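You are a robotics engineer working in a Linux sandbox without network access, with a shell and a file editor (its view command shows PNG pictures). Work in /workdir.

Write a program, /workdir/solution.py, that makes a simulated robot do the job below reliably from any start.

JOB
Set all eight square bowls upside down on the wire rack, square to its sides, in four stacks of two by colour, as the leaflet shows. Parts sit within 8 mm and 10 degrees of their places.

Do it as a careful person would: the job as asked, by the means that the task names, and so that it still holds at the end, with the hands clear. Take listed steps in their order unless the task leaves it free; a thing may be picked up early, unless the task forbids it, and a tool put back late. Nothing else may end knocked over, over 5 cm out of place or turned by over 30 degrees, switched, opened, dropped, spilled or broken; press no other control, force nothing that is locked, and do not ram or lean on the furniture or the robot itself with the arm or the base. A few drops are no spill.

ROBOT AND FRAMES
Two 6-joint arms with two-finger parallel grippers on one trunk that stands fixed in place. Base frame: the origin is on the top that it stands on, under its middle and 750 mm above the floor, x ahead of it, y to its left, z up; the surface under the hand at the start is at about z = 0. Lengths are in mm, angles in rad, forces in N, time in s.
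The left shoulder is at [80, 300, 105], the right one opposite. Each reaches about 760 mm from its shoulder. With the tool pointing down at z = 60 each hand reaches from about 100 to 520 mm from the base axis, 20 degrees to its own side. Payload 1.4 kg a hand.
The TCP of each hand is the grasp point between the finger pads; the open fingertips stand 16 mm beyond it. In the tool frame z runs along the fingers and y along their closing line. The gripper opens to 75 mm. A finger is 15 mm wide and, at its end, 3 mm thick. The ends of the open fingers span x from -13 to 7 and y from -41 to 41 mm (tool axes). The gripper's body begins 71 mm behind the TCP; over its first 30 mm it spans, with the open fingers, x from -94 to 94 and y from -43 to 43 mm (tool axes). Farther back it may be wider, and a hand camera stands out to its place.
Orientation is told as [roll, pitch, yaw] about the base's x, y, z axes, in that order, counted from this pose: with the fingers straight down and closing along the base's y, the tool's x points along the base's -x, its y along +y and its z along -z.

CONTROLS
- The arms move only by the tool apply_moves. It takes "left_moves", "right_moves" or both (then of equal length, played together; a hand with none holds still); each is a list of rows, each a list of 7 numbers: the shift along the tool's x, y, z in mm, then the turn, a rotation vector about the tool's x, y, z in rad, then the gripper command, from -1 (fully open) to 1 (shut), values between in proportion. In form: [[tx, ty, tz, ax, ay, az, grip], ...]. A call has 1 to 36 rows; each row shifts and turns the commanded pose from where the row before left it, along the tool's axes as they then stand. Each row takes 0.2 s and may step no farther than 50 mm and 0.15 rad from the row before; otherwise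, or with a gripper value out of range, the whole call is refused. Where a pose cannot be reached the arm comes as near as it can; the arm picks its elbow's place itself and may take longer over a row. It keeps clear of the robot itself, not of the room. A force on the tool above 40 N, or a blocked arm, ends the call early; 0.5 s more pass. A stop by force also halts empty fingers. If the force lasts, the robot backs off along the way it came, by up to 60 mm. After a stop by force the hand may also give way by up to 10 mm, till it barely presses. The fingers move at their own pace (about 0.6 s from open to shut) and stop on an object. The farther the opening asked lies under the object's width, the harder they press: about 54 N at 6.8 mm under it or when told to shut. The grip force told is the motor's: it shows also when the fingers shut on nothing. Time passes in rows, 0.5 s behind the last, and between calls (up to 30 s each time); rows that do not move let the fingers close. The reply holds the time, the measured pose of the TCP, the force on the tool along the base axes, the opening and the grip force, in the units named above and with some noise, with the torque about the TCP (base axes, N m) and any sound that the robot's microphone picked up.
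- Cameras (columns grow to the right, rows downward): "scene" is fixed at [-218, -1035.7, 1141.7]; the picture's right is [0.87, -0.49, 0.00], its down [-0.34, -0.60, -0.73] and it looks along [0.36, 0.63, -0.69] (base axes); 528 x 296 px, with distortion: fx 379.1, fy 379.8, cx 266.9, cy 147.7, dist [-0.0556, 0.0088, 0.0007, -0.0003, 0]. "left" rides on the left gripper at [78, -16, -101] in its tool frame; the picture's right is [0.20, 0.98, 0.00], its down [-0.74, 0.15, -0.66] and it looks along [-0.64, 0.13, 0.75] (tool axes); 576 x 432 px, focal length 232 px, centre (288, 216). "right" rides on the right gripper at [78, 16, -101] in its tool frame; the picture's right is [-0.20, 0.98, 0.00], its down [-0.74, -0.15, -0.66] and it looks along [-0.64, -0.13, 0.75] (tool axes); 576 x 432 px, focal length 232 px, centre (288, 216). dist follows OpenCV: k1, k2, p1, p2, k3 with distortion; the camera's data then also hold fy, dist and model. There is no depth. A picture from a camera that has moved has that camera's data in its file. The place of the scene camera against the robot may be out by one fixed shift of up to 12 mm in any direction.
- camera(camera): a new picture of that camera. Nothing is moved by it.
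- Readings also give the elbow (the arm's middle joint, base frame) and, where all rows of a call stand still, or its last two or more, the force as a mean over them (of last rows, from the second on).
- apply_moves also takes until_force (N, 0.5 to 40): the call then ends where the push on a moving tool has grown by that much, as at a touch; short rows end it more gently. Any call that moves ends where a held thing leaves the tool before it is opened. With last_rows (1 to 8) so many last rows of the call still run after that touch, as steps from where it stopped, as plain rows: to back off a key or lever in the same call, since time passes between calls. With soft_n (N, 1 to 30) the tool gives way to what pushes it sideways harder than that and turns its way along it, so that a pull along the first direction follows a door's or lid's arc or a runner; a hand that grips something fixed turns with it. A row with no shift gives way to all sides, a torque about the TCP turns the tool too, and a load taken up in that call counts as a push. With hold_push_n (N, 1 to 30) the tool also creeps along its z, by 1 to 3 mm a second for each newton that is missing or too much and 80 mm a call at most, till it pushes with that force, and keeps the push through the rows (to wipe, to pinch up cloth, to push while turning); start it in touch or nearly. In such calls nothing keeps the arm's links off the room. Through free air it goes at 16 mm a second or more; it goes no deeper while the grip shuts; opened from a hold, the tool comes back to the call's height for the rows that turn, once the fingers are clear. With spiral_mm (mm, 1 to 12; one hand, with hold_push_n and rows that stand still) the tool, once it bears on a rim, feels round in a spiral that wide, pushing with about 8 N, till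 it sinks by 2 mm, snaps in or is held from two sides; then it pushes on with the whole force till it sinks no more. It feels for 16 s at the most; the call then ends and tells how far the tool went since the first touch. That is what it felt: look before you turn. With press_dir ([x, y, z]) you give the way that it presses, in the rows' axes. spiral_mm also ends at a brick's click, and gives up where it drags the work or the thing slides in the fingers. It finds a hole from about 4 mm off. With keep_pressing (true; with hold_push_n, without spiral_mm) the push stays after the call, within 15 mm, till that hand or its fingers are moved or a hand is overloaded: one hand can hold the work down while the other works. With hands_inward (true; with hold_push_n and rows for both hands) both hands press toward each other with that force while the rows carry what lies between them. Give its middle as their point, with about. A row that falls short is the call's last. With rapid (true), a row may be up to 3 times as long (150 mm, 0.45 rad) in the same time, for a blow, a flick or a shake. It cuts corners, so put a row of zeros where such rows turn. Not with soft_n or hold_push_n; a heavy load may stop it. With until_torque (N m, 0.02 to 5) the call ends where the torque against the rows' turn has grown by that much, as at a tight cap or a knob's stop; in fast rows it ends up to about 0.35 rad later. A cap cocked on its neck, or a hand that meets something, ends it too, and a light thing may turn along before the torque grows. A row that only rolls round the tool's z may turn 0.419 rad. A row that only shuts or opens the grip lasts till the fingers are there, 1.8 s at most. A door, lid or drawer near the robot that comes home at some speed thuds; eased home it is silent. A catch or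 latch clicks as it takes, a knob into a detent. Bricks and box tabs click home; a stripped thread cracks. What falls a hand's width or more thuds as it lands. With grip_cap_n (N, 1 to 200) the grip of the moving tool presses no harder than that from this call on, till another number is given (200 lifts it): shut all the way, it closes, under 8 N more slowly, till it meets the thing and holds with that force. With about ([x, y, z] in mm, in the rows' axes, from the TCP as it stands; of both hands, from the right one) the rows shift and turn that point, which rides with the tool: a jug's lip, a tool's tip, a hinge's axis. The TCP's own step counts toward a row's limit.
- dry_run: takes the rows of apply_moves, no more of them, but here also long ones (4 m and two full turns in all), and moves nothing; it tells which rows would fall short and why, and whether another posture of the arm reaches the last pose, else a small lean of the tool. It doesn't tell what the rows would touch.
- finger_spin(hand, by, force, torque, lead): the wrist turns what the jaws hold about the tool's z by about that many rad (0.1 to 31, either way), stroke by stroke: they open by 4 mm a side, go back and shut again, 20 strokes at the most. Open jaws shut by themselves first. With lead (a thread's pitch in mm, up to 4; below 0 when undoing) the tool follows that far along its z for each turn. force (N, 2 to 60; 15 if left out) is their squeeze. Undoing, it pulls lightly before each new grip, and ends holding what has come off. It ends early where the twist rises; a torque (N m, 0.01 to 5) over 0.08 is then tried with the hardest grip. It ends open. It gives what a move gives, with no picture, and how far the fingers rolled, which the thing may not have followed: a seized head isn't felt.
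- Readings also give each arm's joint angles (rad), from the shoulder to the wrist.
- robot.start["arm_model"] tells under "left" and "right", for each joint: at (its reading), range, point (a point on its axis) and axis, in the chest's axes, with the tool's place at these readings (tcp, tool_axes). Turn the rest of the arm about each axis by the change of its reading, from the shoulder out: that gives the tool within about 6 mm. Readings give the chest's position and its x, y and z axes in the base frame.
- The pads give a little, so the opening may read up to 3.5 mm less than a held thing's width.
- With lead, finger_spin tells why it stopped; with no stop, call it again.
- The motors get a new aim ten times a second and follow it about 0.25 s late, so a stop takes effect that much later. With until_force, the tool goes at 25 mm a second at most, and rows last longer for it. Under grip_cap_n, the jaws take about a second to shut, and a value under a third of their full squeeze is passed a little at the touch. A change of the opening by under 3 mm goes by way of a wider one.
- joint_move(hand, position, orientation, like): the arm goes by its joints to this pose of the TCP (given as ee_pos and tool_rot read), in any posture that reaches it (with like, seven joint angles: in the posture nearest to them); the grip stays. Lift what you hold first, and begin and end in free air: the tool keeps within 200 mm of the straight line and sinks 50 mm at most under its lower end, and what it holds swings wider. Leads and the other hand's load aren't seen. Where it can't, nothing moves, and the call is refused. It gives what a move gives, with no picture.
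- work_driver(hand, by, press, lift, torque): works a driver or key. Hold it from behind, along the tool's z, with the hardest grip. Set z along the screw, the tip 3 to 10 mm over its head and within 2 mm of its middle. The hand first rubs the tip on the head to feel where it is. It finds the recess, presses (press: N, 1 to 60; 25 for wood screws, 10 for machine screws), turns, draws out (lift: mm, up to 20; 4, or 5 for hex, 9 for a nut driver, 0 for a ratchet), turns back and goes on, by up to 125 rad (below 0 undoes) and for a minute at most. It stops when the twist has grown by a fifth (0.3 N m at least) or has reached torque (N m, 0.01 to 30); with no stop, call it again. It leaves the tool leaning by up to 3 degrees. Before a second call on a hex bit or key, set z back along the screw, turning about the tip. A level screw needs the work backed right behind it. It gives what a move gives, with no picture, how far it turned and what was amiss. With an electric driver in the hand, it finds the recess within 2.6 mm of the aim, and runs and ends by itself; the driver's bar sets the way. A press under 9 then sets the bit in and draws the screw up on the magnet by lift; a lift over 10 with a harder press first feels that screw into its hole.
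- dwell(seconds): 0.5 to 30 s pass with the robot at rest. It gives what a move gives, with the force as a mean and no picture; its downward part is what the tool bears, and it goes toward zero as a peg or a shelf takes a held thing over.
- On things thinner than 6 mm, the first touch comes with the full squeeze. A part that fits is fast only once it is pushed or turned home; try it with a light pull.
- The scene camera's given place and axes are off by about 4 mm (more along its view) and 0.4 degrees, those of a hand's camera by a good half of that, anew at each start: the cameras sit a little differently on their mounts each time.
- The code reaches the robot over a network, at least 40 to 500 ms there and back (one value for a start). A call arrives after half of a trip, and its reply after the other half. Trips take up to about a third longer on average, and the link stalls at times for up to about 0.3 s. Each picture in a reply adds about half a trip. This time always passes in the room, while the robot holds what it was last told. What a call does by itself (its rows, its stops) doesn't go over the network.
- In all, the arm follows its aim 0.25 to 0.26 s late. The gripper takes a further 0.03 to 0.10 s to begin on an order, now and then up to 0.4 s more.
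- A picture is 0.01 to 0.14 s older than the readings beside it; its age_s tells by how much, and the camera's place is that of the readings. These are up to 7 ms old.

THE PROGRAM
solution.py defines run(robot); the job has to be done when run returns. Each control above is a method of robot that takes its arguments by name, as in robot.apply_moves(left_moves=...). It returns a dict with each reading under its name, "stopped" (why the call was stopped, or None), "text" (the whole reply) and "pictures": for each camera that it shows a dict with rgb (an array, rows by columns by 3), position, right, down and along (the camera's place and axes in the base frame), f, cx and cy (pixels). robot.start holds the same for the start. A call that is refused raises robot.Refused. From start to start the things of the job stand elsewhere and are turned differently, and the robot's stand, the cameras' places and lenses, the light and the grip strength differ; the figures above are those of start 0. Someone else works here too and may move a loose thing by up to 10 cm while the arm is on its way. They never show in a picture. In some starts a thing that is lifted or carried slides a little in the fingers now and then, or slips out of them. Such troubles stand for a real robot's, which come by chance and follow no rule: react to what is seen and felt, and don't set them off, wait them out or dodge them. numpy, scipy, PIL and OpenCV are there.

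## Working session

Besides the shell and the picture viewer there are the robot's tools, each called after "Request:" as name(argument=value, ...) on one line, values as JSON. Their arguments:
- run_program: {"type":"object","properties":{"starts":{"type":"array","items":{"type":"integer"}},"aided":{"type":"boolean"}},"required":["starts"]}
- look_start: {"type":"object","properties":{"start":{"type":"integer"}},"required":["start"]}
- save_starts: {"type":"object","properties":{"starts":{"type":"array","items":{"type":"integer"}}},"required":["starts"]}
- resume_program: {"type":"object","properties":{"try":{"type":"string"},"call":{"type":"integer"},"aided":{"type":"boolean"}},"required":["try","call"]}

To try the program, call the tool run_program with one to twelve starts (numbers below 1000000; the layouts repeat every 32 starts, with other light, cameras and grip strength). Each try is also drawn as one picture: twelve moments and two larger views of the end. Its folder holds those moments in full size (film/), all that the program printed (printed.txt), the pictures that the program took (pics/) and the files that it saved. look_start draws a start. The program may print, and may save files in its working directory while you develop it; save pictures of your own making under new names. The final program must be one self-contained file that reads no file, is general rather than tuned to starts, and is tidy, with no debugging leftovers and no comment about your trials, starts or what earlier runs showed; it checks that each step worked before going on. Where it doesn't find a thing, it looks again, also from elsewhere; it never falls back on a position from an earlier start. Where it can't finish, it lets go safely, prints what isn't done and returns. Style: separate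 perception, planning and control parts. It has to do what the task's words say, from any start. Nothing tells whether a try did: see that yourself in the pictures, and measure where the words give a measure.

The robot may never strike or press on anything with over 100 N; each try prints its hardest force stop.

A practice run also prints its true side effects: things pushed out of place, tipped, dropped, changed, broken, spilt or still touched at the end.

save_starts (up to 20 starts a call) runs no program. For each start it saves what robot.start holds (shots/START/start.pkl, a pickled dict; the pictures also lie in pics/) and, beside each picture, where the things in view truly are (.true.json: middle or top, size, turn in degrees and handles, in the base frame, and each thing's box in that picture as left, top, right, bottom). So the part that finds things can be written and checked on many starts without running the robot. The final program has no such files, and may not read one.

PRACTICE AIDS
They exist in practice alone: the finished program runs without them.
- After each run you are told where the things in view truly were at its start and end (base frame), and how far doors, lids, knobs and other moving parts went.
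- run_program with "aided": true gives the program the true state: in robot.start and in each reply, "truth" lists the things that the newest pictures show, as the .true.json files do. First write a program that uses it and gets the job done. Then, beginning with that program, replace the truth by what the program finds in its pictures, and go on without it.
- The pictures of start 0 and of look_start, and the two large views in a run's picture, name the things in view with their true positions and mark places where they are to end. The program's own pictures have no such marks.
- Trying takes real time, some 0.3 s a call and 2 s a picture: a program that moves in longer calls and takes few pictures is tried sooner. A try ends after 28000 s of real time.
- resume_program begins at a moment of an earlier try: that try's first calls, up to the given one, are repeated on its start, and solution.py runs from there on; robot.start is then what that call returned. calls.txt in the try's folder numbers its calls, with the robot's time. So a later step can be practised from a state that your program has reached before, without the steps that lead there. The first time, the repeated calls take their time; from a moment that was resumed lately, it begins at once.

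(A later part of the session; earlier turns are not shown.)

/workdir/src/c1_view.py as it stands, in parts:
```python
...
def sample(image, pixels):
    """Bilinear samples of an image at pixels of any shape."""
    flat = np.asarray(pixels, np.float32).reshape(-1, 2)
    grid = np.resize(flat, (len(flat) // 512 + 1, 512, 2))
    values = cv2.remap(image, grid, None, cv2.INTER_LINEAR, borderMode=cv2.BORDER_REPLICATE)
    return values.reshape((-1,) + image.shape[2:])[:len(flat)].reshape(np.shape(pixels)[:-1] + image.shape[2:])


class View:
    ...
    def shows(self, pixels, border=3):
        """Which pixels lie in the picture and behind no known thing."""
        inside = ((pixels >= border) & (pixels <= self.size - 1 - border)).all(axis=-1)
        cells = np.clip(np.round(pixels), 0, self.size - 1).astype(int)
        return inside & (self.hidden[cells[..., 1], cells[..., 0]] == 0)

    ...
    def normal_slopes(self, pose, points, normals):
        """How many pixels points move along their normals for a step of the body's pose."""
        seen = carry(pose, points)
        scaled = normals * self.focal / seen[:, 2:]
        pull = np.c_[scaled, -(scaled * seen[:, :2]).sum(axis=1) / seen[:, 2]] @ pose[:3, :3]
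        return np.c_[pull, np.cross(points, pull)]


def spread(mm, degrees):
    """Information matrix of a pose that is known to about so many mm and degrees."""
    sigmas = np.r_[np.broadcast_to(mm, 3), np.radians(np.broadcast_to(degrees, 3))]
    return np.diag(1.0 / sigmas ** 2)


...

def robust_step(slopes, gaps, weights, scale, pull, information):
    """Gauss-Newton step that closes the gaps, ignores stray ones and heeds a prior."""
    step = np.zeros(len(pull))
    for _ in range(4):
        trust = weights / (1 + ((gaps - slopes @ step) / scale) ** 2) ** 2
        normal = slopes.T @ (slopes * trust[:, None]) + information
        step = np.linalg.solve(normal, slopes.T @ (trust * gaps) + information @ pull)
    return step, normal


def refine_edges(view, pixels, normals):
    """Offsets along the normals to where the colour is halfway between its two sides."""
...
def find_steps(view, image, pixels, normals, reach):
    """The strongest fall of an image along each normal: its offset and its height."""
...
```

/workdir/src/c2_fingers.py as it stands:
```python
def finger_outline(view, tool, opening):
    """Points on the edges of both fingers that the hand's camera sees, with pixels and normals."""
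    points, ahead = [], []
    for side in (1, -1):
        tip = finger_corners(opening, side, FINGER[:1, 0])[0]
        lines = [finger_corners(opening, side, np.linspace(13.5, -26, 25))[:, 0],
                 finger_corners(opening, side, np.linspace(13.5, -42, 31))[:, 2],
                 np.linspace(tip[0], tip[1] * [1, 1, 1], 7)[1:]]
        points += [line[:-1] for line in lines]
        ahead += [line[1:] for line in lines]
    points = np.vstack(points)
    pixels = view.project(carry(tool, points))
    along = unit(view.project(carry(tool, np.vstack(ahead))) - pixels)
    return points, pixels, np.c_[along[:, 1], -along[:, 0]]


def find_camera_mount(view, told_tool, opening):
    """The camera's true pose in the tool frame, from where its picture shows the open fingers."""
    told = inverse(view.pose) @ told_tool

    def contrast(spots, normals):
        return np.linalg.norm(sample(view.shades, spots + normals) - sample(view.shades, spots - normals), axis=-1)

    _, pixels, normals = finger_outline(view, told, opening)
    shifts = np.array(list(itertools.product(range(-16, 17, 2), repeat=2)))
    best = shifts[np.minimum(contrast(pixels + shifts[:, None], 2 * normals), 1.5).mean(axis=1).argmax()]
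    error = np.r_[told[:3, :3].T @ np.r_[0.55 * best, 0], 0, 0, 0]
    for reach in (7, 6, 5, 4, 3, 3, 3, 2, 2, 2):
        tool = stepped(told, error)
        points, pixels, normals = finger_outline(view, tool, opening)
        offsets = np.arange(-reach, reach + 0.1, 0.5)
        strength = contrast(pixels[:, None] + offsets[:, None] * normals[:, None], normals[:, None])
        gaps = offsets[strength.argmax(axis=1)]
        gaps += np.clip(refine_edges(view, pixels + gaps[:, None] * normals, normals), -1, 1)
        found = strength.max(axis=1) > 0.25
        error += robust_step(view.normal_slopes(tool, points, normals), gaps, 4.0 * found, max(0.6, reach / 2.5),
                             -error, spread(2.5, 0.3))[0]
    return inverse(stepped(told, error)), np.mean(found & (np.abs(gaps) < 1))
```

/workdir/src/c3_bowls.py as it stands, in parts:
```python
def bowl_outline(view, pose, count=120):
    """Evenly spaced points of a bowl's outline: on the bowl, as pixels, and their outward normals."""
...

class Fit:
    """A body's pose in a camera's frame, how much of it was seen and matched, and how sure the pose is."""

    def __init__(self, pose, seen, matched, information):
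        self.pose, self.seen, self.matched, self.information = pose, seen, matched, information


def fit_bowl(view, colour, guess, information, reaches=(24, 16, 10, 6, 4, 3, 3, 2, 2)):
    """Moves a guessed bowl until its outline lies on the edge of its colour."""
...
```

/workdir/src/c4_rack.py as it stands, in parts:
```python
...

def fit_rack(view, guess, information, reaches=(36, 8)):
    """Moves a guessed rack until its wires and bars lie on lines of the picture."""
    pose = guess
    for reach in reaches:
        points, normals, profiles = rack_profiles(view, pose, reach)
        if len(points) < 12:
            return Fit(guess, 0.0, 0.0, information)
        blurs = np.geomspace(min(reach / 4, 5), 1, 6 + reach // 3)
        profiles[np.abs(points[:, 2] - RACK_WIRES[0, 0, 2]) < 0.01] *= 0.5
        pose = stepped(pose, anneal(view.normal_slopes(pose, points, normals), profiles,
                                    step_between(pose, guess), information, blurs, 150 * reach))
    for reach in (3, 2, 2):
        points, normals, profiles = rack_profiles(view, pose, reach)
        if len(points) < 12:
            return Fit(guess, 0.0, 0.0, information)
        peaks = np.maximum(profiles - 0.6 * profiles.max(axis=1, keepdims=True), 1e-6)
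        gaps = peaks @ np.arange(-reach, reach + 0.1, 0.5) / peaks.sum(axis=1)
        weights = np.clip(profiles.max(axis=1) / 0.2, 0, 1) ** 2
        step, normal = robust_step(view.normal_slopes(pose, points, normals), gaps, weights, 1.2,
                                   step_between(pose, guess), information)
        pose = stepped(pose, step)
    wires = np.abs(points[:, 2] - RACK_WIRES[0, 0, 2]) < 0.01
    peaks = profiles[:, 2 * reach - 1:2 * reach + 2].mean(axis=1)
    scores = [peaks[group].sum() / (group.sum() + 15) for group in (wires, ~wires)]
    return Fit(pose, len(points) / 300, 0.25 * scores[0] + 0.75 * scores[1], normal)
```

View /workdir/runs/012_start0/film.png

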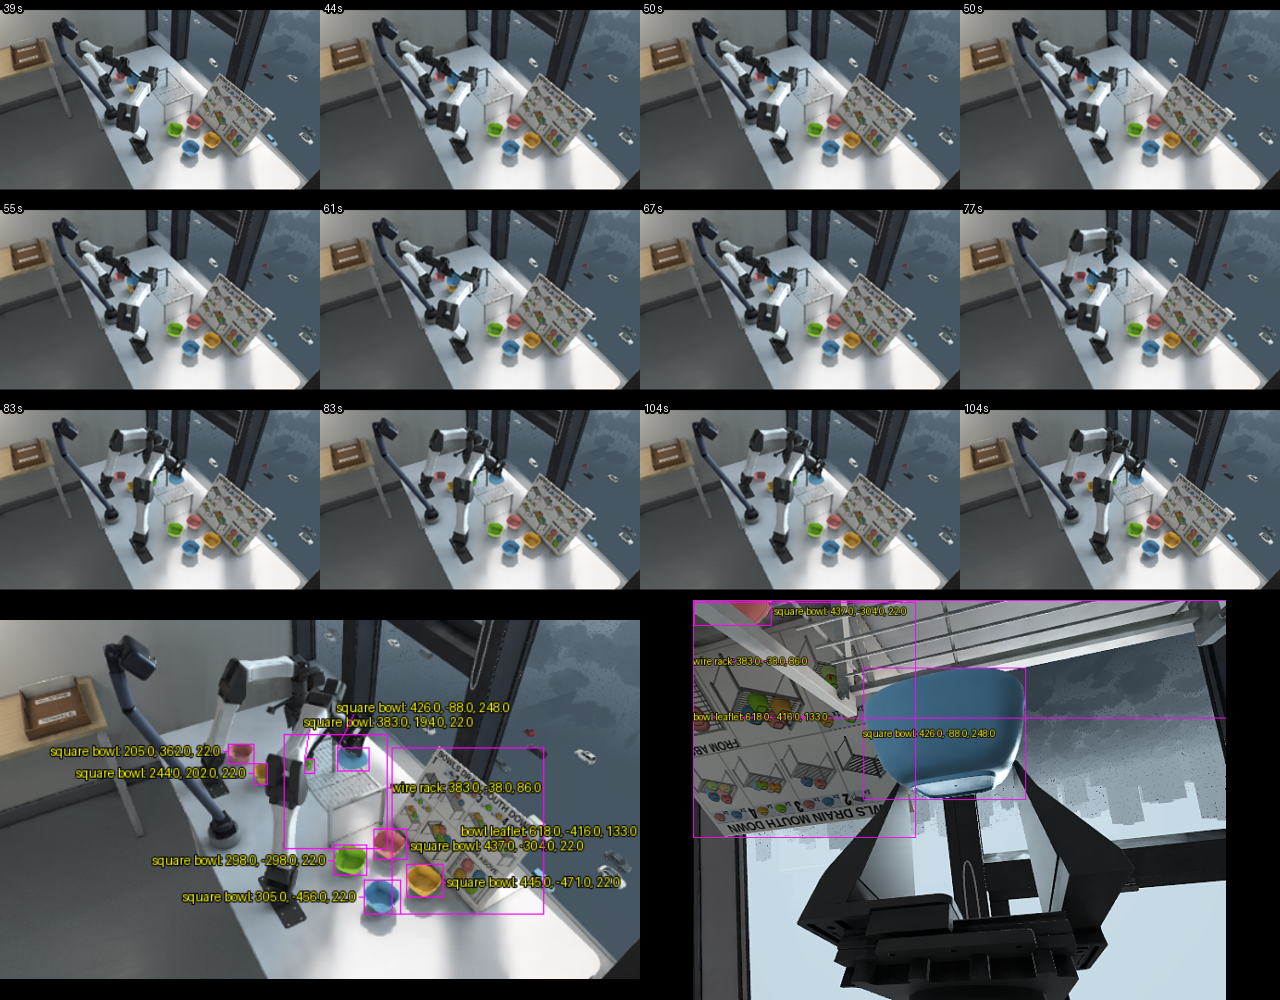

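```bash
cd /workdir; df -h . | tail -1; mkdir -p old; cp -r src old/src_v0; rm src/d_kinematics.py src/e_space.py src/g_arm.py src/b_world.py
cat > src/a_geometry.py <<'E'
"""Sets eight square bowls upside down on the wire rack, in four stacks of two by colour.

One hand pinches a bowl's wall and turns it over. The other takes it by its base and sets it on
the rack, while the first one watches. Lengths are in mm and angles in rad.
"""
import copy
import itertools

import cv2
import numpy as np
from scipy import ndimage
from scipy.spatial.transform import Rotation


class Setback(Exception):
    """A step did not go as planned; what is seen and felt decides how to go on."""


# ----------------------------------------------------------------------------
# Geometry: a pose is a 4x4 matrix, a doubt the covariance of a small step of it
# ----------------------------------------------------------------------------

def frame(rot=np.eye(3), pos=(0, 0, 0)):
    pose = np.zeros(np.broadcast_shapes(np.shape(rot)[:-2], np.shape(pos)[:-1]) + (4, 4))
    pose[..., :3, :3], pose[..., :3, 3], pose[..., 3, 3] = rot, pos, 1
    return pose


def shift(x=0.0, y=0.0, z=0.0):
    return frame(pos=np.stack(np.broadcast_arrays(x, y, z), -1))


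def turn(x=0.0, y=0.0, z=0.0):
    return frame(Rotation.from_rotvec(np.stack(np.broadcast_arrays(x, y, z), -1)).as_matrix())


def inverse(pose):
    back = np.swapaxes(pose[..., :3, :3], -1, -2)
    return frame(back, -(back @ pose[..., :3, 3:])[..., 0])


def carry(pose, points):
    return np.asarray(points, float) @ pose[:3, :3].T + pose[:3, 3]


def step_between(a, b):
    """Shift and rotation vector, along the axes of a, that lead from a to b."""
    delta = inverse(a) @ b
    return np.concatenate([delta[..., :3, 3], Rotation.from_matrix(delta[..., :3, :3]).as_rotvec()], -1)


def stepped(pose, step):
    return pose @ frame(Rotation.from_rotvec(step[..., 3:]).as_matrix(), step[..., :3])


def apart(a, b):
    """Distance in mm and angle in degrees between poses."""
    step = step_between(a, b)
    return np.linalg.norm(step[..., :3], axis=-1), np.degrees(np.linalg.norm(step[..., 3:], axis=-1))


def unit(vectors):
    vectors = np.asarray(vectors, float)
    return vectors / np.maximum(np.linalg.norm(vectors, axis=-1, keepdims=True), 1e-9)


def lattice(*axes):
    return np.array(list(itertools.product(*axes)), float)


def doubt(mm, degrees):
    """The doubt of a pose that is known to about so many mm and degrees."""
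    return np.diag(np.r_[np.broadcast_to(mm, 3), np.radians(np.broadcast_to(degrees, 3))] ** 2)


def handed_on(frame_doubt, pose):
    """What the doubt of a frame means for a body at that pose in it."""
    back = inverse(pose)
    rot, cross = back[:3, :3], np.cross(back[:3, 3], back[:3, :3].T).T
    lever = np.block([[rot, cross], [np.zeros((3, 3)), rot]])
    return lever @ frame_doubt @ lever.T


def learn(state_doubt, slopes, before, after):
    """Kalman gain and new doubt of a state, once the doubt of a pose that depends on it has narrowed."""
    gain = state_doubt @ slopes.T @ np.linalg.inv(before)
    return gain, state_doubt - gain @ (before - after) @ gain.T
E
cat > src/b1_things.py <<'E'
# ----------------------------------------------------------------------------
# The things of the job
# ----------------------------------------------------------------------------

COLOURS = {"pink": (0.42, 0.01), "yellow": (0.49, 0.38), "green": (-0.02, 0.68), "blue": (-0.42, -0.2)}
BOWL_HEIGHT = 44.0
NESTING = 9.0
# Height over the foot, half width and squareness of the outer wall.
BOWL_PROFILE = np.array([(0, 25, 5.5), (2, 26.5, 4.8), (3.5, 29.5, 4.55), (6, 32.8, 4.25), (9, 35.4, 3.9),
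                         (13, 38.0, 3.6), (18, 40.3, 3.25), (25, 42.8, 3.05), (34, 45.1, 2.97), (44, 47.0, 2.95)])
UPSIDE_DOWN = turn(x=np.pi)
QUARTERS = turn(z=np.arange(4) * np.pi / 2)

# The rack's frame lies on the table under its middle, with y along the wires.
RACK_BARS = np.array([
    (-105.5, 153.8, 160.2, 105.5, 165, 171), (-105.5, -165, 160.2, 105.5, -153.8, 171),
    (96.2, -154, 145.2, 103.8, 154, 152.6), (-104, -154, 144.9, -96.6, 154, 152.1),
    (94.8, 153, 5, 105.5, 164, 160), (94.5, -165.3, 5, 105.5, -154.2, 160),
    (-105.5, 153, 5, -95, 164.3, 160), (-105.5, -165.3, 5, -94.8, -154.2, 160)]).reshape(-1, 2, 3)
RACK_HALF = np.array([105.5, 165.0])
WIRE_PITCH, WIRE_RADIUS, WIRE_HEIGHT = 16.57, 1.4, 148.0
RACK_WIRES = np.array([((x, -145, WIRE_HEIGHT), (x, 152, WIRE_HEIGHT)) for x in 78.8 - WIRE_PITCH * np.arange(11)]
                      + [((-95, y, 145.3), (95, y, 145.3)) for y in (137, -44.7, -133.9)])
DECK = WIRE_HEIGHT + WIRE_RADIUS

# The leaflet: where the stacks stand on the rack, and the order of colours and layers.
STACKS = {"blue": (48, -55), "pink": (48, 63), "green": (-48, -55), "yellow": (-48, 63)}
ORDER = [(colour, layer) for layer in (0, 1) for colour in STACKS]


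def bowl_shape(count=64):
    """Points all over a bowl's outer wall. Its frame lies in its middle, with z toward its mouth."""
    angles = np.arange(count) * 2 * np.pi / count
    height, half, power = BOWL_PROFILE.T[..., None]
    radius = half / (np.abs(np.cos(angles)) ** power + np.abs(np.sin(angles)) ** power) ** (1 / power)
    points = np.stack([radius * np.cos(angles), radius * np.sin(angles), height + 0 * angles - BOWL_HEIGHT / 2], -1)
    return points.reshape(-1, 3)


BOWL_SHAPE = bowl_shape()


def resting(x, y, support, yaw, mouth_up):
    """The pose of a bowl that lies flat at that height."""
    return shift(x, y, support + BOWL_HEIGHT / 2) @ turn(z=yaw) @ (np.eye(4) if mouth_up else UPSIDE_DOWN)


def alike(pose, model):
    """Of a bowl's four like poses, the one nearest to a model."""
    poses = pose @ QUARTERS
    return poses[np.argmin(apart(model, poses)[1])]
E
cat > src/b2_robot.py <<'E'
# ----------------------------------------------------------------------------
# The robot's shape and kinematics
# ----------------------------------------------------------------------------

HANDS = ("left", "right")
OTHER = {"left": "right", "right": "left"}
TOOL_DOWN = np.diag([-1.0, 1.0, -1.0])
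WIDE_OPEN = 75.0
# Along the tool's z: a finger's far and near edge in x, and its thickness.
FINGER = np.array([(14.6, -7.1, 5.85, 2.5), (9.9, -11.0, 5.93, 3.36), (-0.1, -19.2, 6.1, 4.98),
                   (-13.1, -29.9, 6.3, 7.21), (-28.1, -42.2, 6.56, 13.24), (-43.1, -54.5, 6.8, 19.26),
                   (-57.0, -66.0, 7.0, 27.0), (-72.0, -75.0, -6.0, 26.0)])
GRIPPER_BODY = lattice((-80, -12), (-50, 50), (-68, -100))
ARM_BALLS = 10


def finger_corners(opening, side, heights):
    """Corners of a finger's sections in the tool frame: inner far, inner near, outer near, outer far."""
    far, near, thick = (np.interp(-np.asarray(heights), -FINGER[:, 0], FINGER[:, k]) for k in (1, 2, 3))
    inner = side * (opening / 2 + 0.029 * (FINGER[0, 0] - heights))
    outer = side * (opening / 2 + thick)
    return np.stack([np.c_[x, y, heights] for x, y in ((far, inner), (near, inner), (near, outer), (far, outer))], 1)


def hand_bodies(opening):
    """The hand as convex bodies in the tool frame."""
    bodies = [GRIPPER_BODY]
    for side in (1, -1):
        corners = finger_corners(opening, side, FINGER[:, 0])
        bodies += [corners[a:b].reshape(-1, 3) for a, b in ((0, 4), (3, 8))]
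    return bodies


def wrist_balls(hand):
    """Balls (x, y, z, radius) that cover a hand's motor and camera, in its tool frame."""
    side = -1 if hand == "left" else 1
    return np.array([(-44, 0, -118, 32), (-44, 0, -150, 32), (88, 18 * side, -112, 20)]
                    + [(x, 0.2 * x * side, -114, 11) for x in (0, 20, 40, 60)])


def hand_balls(hand, opening):
    """Balls that cover a whole hand."""
    balls = [(x, y, -86, 27) for x in (-68, -20) for y in (-22, 22)]
    for x, out, z, radius in ((0, 1, 11, 6), (-8, 2, 5, 7), (0, 2, -2, 7), (-17, 3, -8, 8), (-2, 3, -15, 9),
                              (-27, 5, -20, 9), (-3, 7, -31, 11), (-22, 7, -33, 12), (-40, 8, -37, 12),
                              (-7, 12, -54, 16), (-32, 12, -56, 16), (-55, 12, -56, 16)):
        balls += [(x, way * (opening / 2 + out), z, radius) for way in (1, -1)]
    return np.vstack([wrist_balls(hand), balls])


class Kinematics:
    """One arm, with the joints: swing, shoulder, elbow, wrist pitch, wrist yaw, roll."""

    def __init__(self, start, hand):
        model = start["arm_model"][hand]
        used = [0, 1, 3, 4, 5, 6]
        chest = np.array(start["chest position"]).round()
        points = np.array(model["point"])[used] + chest
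        axes = unit(np.array(model["axis"])[used])
        reads, ranges = np.array(model["at"])[used], np.array(model["range"])[used]
        tool = frame(np.array(model["tool_axes"]).T, np.array(model["tcp"]) + chest)
        wrist = points[5] + axes[5] * ((points[4] - points[5]) @ axes[5])
        self.base = np.r_[points[0, :2], points[1, 2]]
        self.reach = np.linalg.norm(points[1, :2] - points[0, :2])
        self.upper = np.linalg.norm(points[2] - points[1])
        self.fore = np.linalg.norm(points[3] - points[2])
        self.neck = np.linalg.norm(wrist - points[3])
        self.offsets, self.stand = np.zeros(6), shift(*self.base)
        self.tip = shift(*(carry(inverse(tool), wrist) * [-1, 0, -1]))
        sense = np.sign([axes[0, 2], 1, 1, 1, -axes[4] @ tool[:3, 0], axes[5] @ tool[:3, 2]])
        ends = self.joints(tool)[:, None] + sense[:, None] * (ranges - reads[:, None])
        self.low, self.high = ends.min(axis=1), ends.max(axis=1)
        self.low[2] = max(self.low[2], 0.15)

    def corrected(self, errors):
        """The same arm with offsets of its joints, a step of its stand and a step of its tool."""
        arm = copy.copy(self)
        arm.offsets, arm.stand, arm.tip = errors[:6], stepped(self.stand, errors[6:12]), stepped(self.tip, errors[12:])
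        return arm

    def joints(self, poses):
        """Joint angles for tool poses; NaN where the arm is too short."""
        poses = inverse(self.stand) @ poses @ inverse(self.tip)
        rot, wrist = poses[..., :3, :3], poses[..., :3, 3]
        swing = np.arctan2(wrist[..., 1], wrist[..., 0])
        out = np.stack([np.cos(swing), np.sin(swing), 0 * swing], -1)
        side = np.stack([-np.sin(swing), np.cos(swing), 0 * swing], -1)
        along = rot[..., 2]
        yaw = np.arcsin(np.clip((along * side).sum(-1), -1, 1))
        pitch = (np.arctan2((along * out).sum(-1), along[..., 2]) + np.pi / 2) % (2 * np.pi) - np.pi / 2
        hinge = np.cos(pitch)[..., None] * out - np.sin(pitch)[..., None] * np.array([0, 0, 1.0])
        roll = np.arctan2(-(rot[..., 1] * hinge).sum(-1), (rot[..., 0] * hinge).sum(-1))
        r = np.hypot(wrist[..., 0], wrist[..., 1]) - self.reach - self.neck * np.sin(pitch)
        z = wrist[..., 2] - self.neck * np.cos(pitch)
        bend = (r * r + z * z - self.upper ** 2 - self.fore ** 2) / (2 * self.upper * self.fore)
        elbow = np.where(np.abs(bend) <= 1, np.arccos(np.clip(bend, -1, 1)), np.nan)
        shoulder = np.arctan2(r, z) - np.arctan2(self.fore * np.sin(elbow), self.upper + self.fore * np.cos(elbow))
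        return np.stack([swing, shoulder, elbow, pitch - shoulder - elbow, yaw, roll], -1) - self.offsets

    def chain(self, joints):
        """Shoulder, elbow, knuckle and wrist points, the wrist yaw's axis and the tool's pose."""
        swing, shoulder, elbow, pitch, yaw, roll = np.moveaxis(joints + self.offsets, -1, 0)[..., None]
        ahead, left, up, origin = self.stand[:3].T
        out, side = np.cos(swing) * ahead + np.sin(swing) * left, np.cos(swing) * left - np.sin(swing) * ahead

        def leaning(angle):
            return np.sin(angle) * out + np.cos(angle) * up

        pitch = shoulder + elbow + pitch
        points = [origin + self.reach * out]
        for length, angle in ((self.upper, shoulder), (self.fore, shoulder + elbow), (self.neck, pitch)):
            points.append(points[-1] + length * leaning(angle))
        hinge = leaning(pitch + np.pi / 2)
        along = np.cos(yaw) * leaning(pitch) + np.sin(yaw) * side
        x_axis = np.cos(roll) * hinge + np.sin(roll) * np.cross(along, hinge)
        return points, hinge, frame(np.stack([x_axis, np.cross(along, x_axis), along], -1), points[-1]) @ self.tip

    def pose(self, joints):
        return self.chain(joints)[2]

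    def slack(self, joints):
        """The least distance of any joint from an end of its range."""
        return np.nan_to_num(np.minimum(joints - self.low, self.high - joints).min(-1), nan=-1.0)

    def balls(self, joints, on_hand):
        """Middles and radii of balls that cover the arm and what its hand bears, for any number of postures."""
        (shoulder, elbow, knuckle, wrist), hinge, poses = self.chain(joints)
        spots = [(shoulder + (elbow - shoulder) * t, 46) for t in (0.5, 0.75)]
        spots += [(elbow + (knuckle - elbow) * t, r) for t, r in ((0, 60), (0.25, 66), (0.5, 56), (0.75, 46), (1, 42))]
        spots += [(wrist - 48 * hinge, 38), (0.5 * (wrist + knuckle) - 25 * hinge, 36), (wrist, 34)]
        hand = on_hand[:, :3] @ np.swapaxes(poses[..., :3, :3], -1, -2) + poses[..., None, :3, 3]
        middles = np.concatenate([np.stack([spot for spot, _ in spots], -2), hand], -2)
        return middles, np.r_[[radius for _, radius in spots], on_hand[:, 3]]
E
python - <<'E'
import re
p='/workdir/src/c1_view.py'; s=open(p).read()
a=s.index('def spread('); b=s.index('def robust_step(')
s=s[:a]+'''class Fit:
    """A body's pose in a camera's frame, its doubt, how much of the body was seen and how well it matched."""

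    def __init__(self, pose, pose_doubt, seen, matched):
        self.pose, self.doubt, self.seen, self.matched = pose, pose_doubt, seen, matched


'''+s[b:]
open(p,'w').write(s)
p='/workdir/src/c2_fingers.py'; s=open(p).read()
s=s.replace("np.array(list(itertools.product(range(-16, 17, 2), repeat=2)))","lattice(range(-16, 17, 2), range(-16, 17, 2))").replace("spread(2.5, 0.3)","np.linalg.inv(doubt(2.5, 0.3))")
s=s.replace("    return inverse(stepped(told, error)), np.mean(found & (np.abs(gaps) < 1))","    return inverse(stepped(told, error * (np.mean(found & (np.abs(gaps) < 1)) > 0.5)))")
s=s.replace("tip[1] * [1, 1, 1]","tip[1]")
open(p,'w').write(s)
E
ls runs/013_start0/pics | head -5; du -sh runs/013_start0
```

```text
/dev/vda        252G  1.7G   80G   3% /
000_left.json
000_left.png
000_right.json
000_right.png
000_scene.json
41M	runs/013_start0
```

```bash
cd /workdir
python - <<'E'
p='/workdir/src/c3_bowls.py'; s=open(p).read()
a=s.index('class Fit:')
s=s[:a]+'''def bowl_share(view, pose, colour=None):
    """How much of a bowl at that pose would be seen; with a colour, how much of what is seen has it."""
    if pose[2, 3] < 55:
        return 0.0
    _, pixels, _ = bowl_outline(view, pose, 40)
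    middle = pixels.mean(axis=0)
    pixels = middle + np.array([0.4, 0.7, 0.9])[:, None, None] * (pixels - middle)
    seen = view.shows(pixels)
    if colour is None:
        return seen.mean()
    return (seen & (sample(view.likeness(colour), pixels) > 0.3)).sum() / max(seen.sum(), 1)


def fit_bowl(view, colour, guess, guess_doubt):
    """Moves a guessed bowl until its outline lies on the edge of its colour."""
    likeness, information = view.likeness(colour), np.linalg.inv(guess_doubt)
    pose, widest = guess, np.clip(24 * view.focal[0] / np.linalg.norm(guess[:3, 3]), 6, 24)
    for reach in np.r_[np.geomspace(widest, 3, 6).round(), 3, 2, 2]:
        points, pixels, normals = bowl_outline(view, pose)
        gaps, falls = find_steps(view, likeness, pixels, normals, reach)
        edges = pixels + gaps[:, None] * normals
        found = (falls > 0.16) & (sample(likeness, edges - 3 * normals) > 0.3)
        if reach <= 4:
            gaps = gaps + np.clip(refine_edges(view, edges, normals), -1.5, 1.5)
        noise = max(0.7, reach / 3.0)
        step, normal = robust_step(view.normal_slopes(pose, points, normals), gaps, found * 0.5 / noise ** 2,
                                   1.5 * noise, step_between(pose, guess), information)
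        pose = stepped(pose, step)
    seen = view.shows(pixels + 4 * normals) & view.shows(pixels - 4 * normals)
    matched = (seen & found & (np.abs(gaps) < 1.5)).sum() / max(seen.sum(), 1)
    return Fit(pose, np.linalg.inv(normal), seen.mean(), matched)


def find_patches(view, colour, taken):
    """Middles and inner radii of the patches of a colour that lie outside a mask, the largest first."""
    patches = cv2.morphologyEx((view.likeness(colour) > 0.4).astype(np.uint8), cv2.MORPH_CLOSE, np.ones((5, 5)))
    depth = cv2.distanceTransform(np.pad(patches & (taken == 0), 1), cv2.DIST_L2, 5)[1:-1, 1:-1]
    found = []
    while depth.max() > 5 and len(found) < 6:
        radius, pixel = depth.max(), np.unravel_index(depth.argmax(), depth.shape)[::-1]
        found.append((np.array(pixel, float), radius))
        cv2.circle(depth, tuple(map(int, pixel)), int(2 * radius), 0, -1)
    return found
'''
open(p,'w').write(s)

p='/workdir/src/c4_rack.py'; s=open(p).read()
s=s.replace('''def fit_rack(view, guess, information, reaches=(36, 8)):
    """Moves a guessed rack until its wires and bars lie on lines of the picture."""
    pose = guess
''','''def fit_rack(view, guess, guess_doubt, reaches, pose=None):
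    """Moves a guessed rack, from that pose on, until its wires and bars lie on lines of the picture."""
    information = np.linalg.inv(guess_doubt)
    pose = guess if pose is None else pose
''')
s=s.replace("return Fit(guess, 0.0, 0.0, information)","return Fit(guess, guess_doubt, 0.0, 0.0)")
s=s.replace("RACK_WIRES[0, 0, 2]","WIRE_HEIGHT")
s=s.replace("return Fit(pose, len(points) / 300, 0.25 * scores[0] + 0.75 * scores[1], normal)","return Fit(pose, np.linalg.inv(normal), len(points) / 300, 0.25 * scores[0] + 0.75 * scores[1])")
s+='''

def find_rack(view, guesses, guess_doubt, reaches):
    """The best fit from several guesses. The wires look alike, so it is tried some wires farther on, too."""
    best = max((fit_rack(view, guess, guess_doubt, reaches) for guess in guesses), key=lambda fit: fit.matched)
    loose = guess_doubt + doubt((20, 5, 0), 0)
    for _ in range(3):
        rivals = [fit_rack(view, best.pose @ shift(x=k * WIRE_PITCH), loose, (10,)) for k in (-3, -2, -1, 1, 2, 3)]
        rivals = [fit for fit in rivals if fit.matched > best.matched and apart(fit.pose, best.pose)[0] > 8]
        if not rivals:
            break
        best = max(rivals, key=lambda fit: fit.matched)
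    return best
'''
s=s.replace('''def fit_rack(view, guess, guess_doubt, reaches, pose=None):
    """Moves a guessed rack, from that pose on, until its wires and bars lie on lines of the picture."""
    information = np.linalg.inv(guess_doubt)
    pose = guess if pose is None else pose
''','''def fit_rack(view, guess, guess_doubt, reaches):
    """Moves a guessed rack until its wires and bars lie on lines of the picture."""
    pose, information = guess, np.linalg.inv(guess_doubt)
''')
open(p,'w').write(s)
E
cat src/c4_rack.py | sed -n 60,110p
```

```text
        scores = table.ravel()[cells + rows].sum(axis=1) - 0.3 * (((steps - pull) @ information) * (steps - pull)).sum(1)
        elite = steps[np.argsort(-scores)[:count // 12]]
        steps = np.resize(elite, (count, 6)) + jitter(4 * information + stiffness / (0.35 * blur) ** 2)
        steps[:len(elite)] = elite
    return elite[0]


def fit_rack(view, guess, guess_doubt, reaches):
    """Moves a guessed rack until its wires and bars lie on lines of the picture."""
    pose, information = guess, np.linalg.inv(guess_doubt)
    for reach in reaches:
        points, normals, profiles = rack_profiles(view, pose, reach)
        if len(points) < 12:
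            return Fit(guess, guess_doubt, 0.0, 0.0)
        blurs = np.geomspace(min(reach / 4, 5), 1, 6 + reach // 3)
        profiles[np.abs(points[:, 2] - WIRE_HEIGHT) < 0.01] *= 0.5
        pose = stepped(pose, anneal(view.normal_slopes(pose, points, normals), profiles,
                                    step_between(pose, guess), information, blurs, 150 * reach))
    for reach in (3, 2, 2):
        points, normals, profiles = rack_profiles(view, pose, reach)
        if len(points) < 12:
            return Fit(guess, guess_doubt, 0.0, 0.0)
        peaks = np.maximum(profiles - 0.6 * profiles.max(axis=1, keepdims=True), 1e-6)
        gaps = peaks @ np.arange(-reach, reach + 0.1, 0.5) / peaks.sum(axis=1)
        weights = np.clip(profiles.max(axis=1) / 0.2, 0, 1) ** 2
        step, normal = robust_step(view.normal_slopes(pose, points, normals), gaps, weights, 1.2,
                                   step_between(pose, guess), information)
        pose = stepped(pose, step)
    wires = np.abs(points[:, 2] - WIRE_HEIGHT) < 0.01
    peaks = profiles[:, 2 * reach - 1:2 * reach + 2].mean(axis=1)
    scores = [peaks[group].sum() / (group.sum() + 15) for group in (wires, ~wires)]
    return Fit(pose, np.linalg.inv(normal), len(points) / 300, 0.25 * scores[0] + 0.75 * scores[1])


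def find_rack(view, guesses, guess_doubt, reaches):
    """The best fit from several guesses. The wires look alike, so it is tried some wires farther on, too."""
    best = max((fit_rack(view, guess, guess_doubt, reaches) for guess in guesses), key=lambda fit: fit.matched)
    loose = guess_doubt + doubt((20, 5, 0), 0)
    for _ in range(3):
        rivals = [fit_rack(view, best.pose @ shift(x=k * WIRE_PITCH), loose, (10,)) for k in (-3, -2, -1, 1, 2, 3)]
        rivals = [fit for fit in rivals if fit.matched > best.matched and apart(fit.pose, best.pose)[0] > 8]
        if not rivals:
            break
        best = max(rivals, key=lambda fit: fit.matched)
    return best
```

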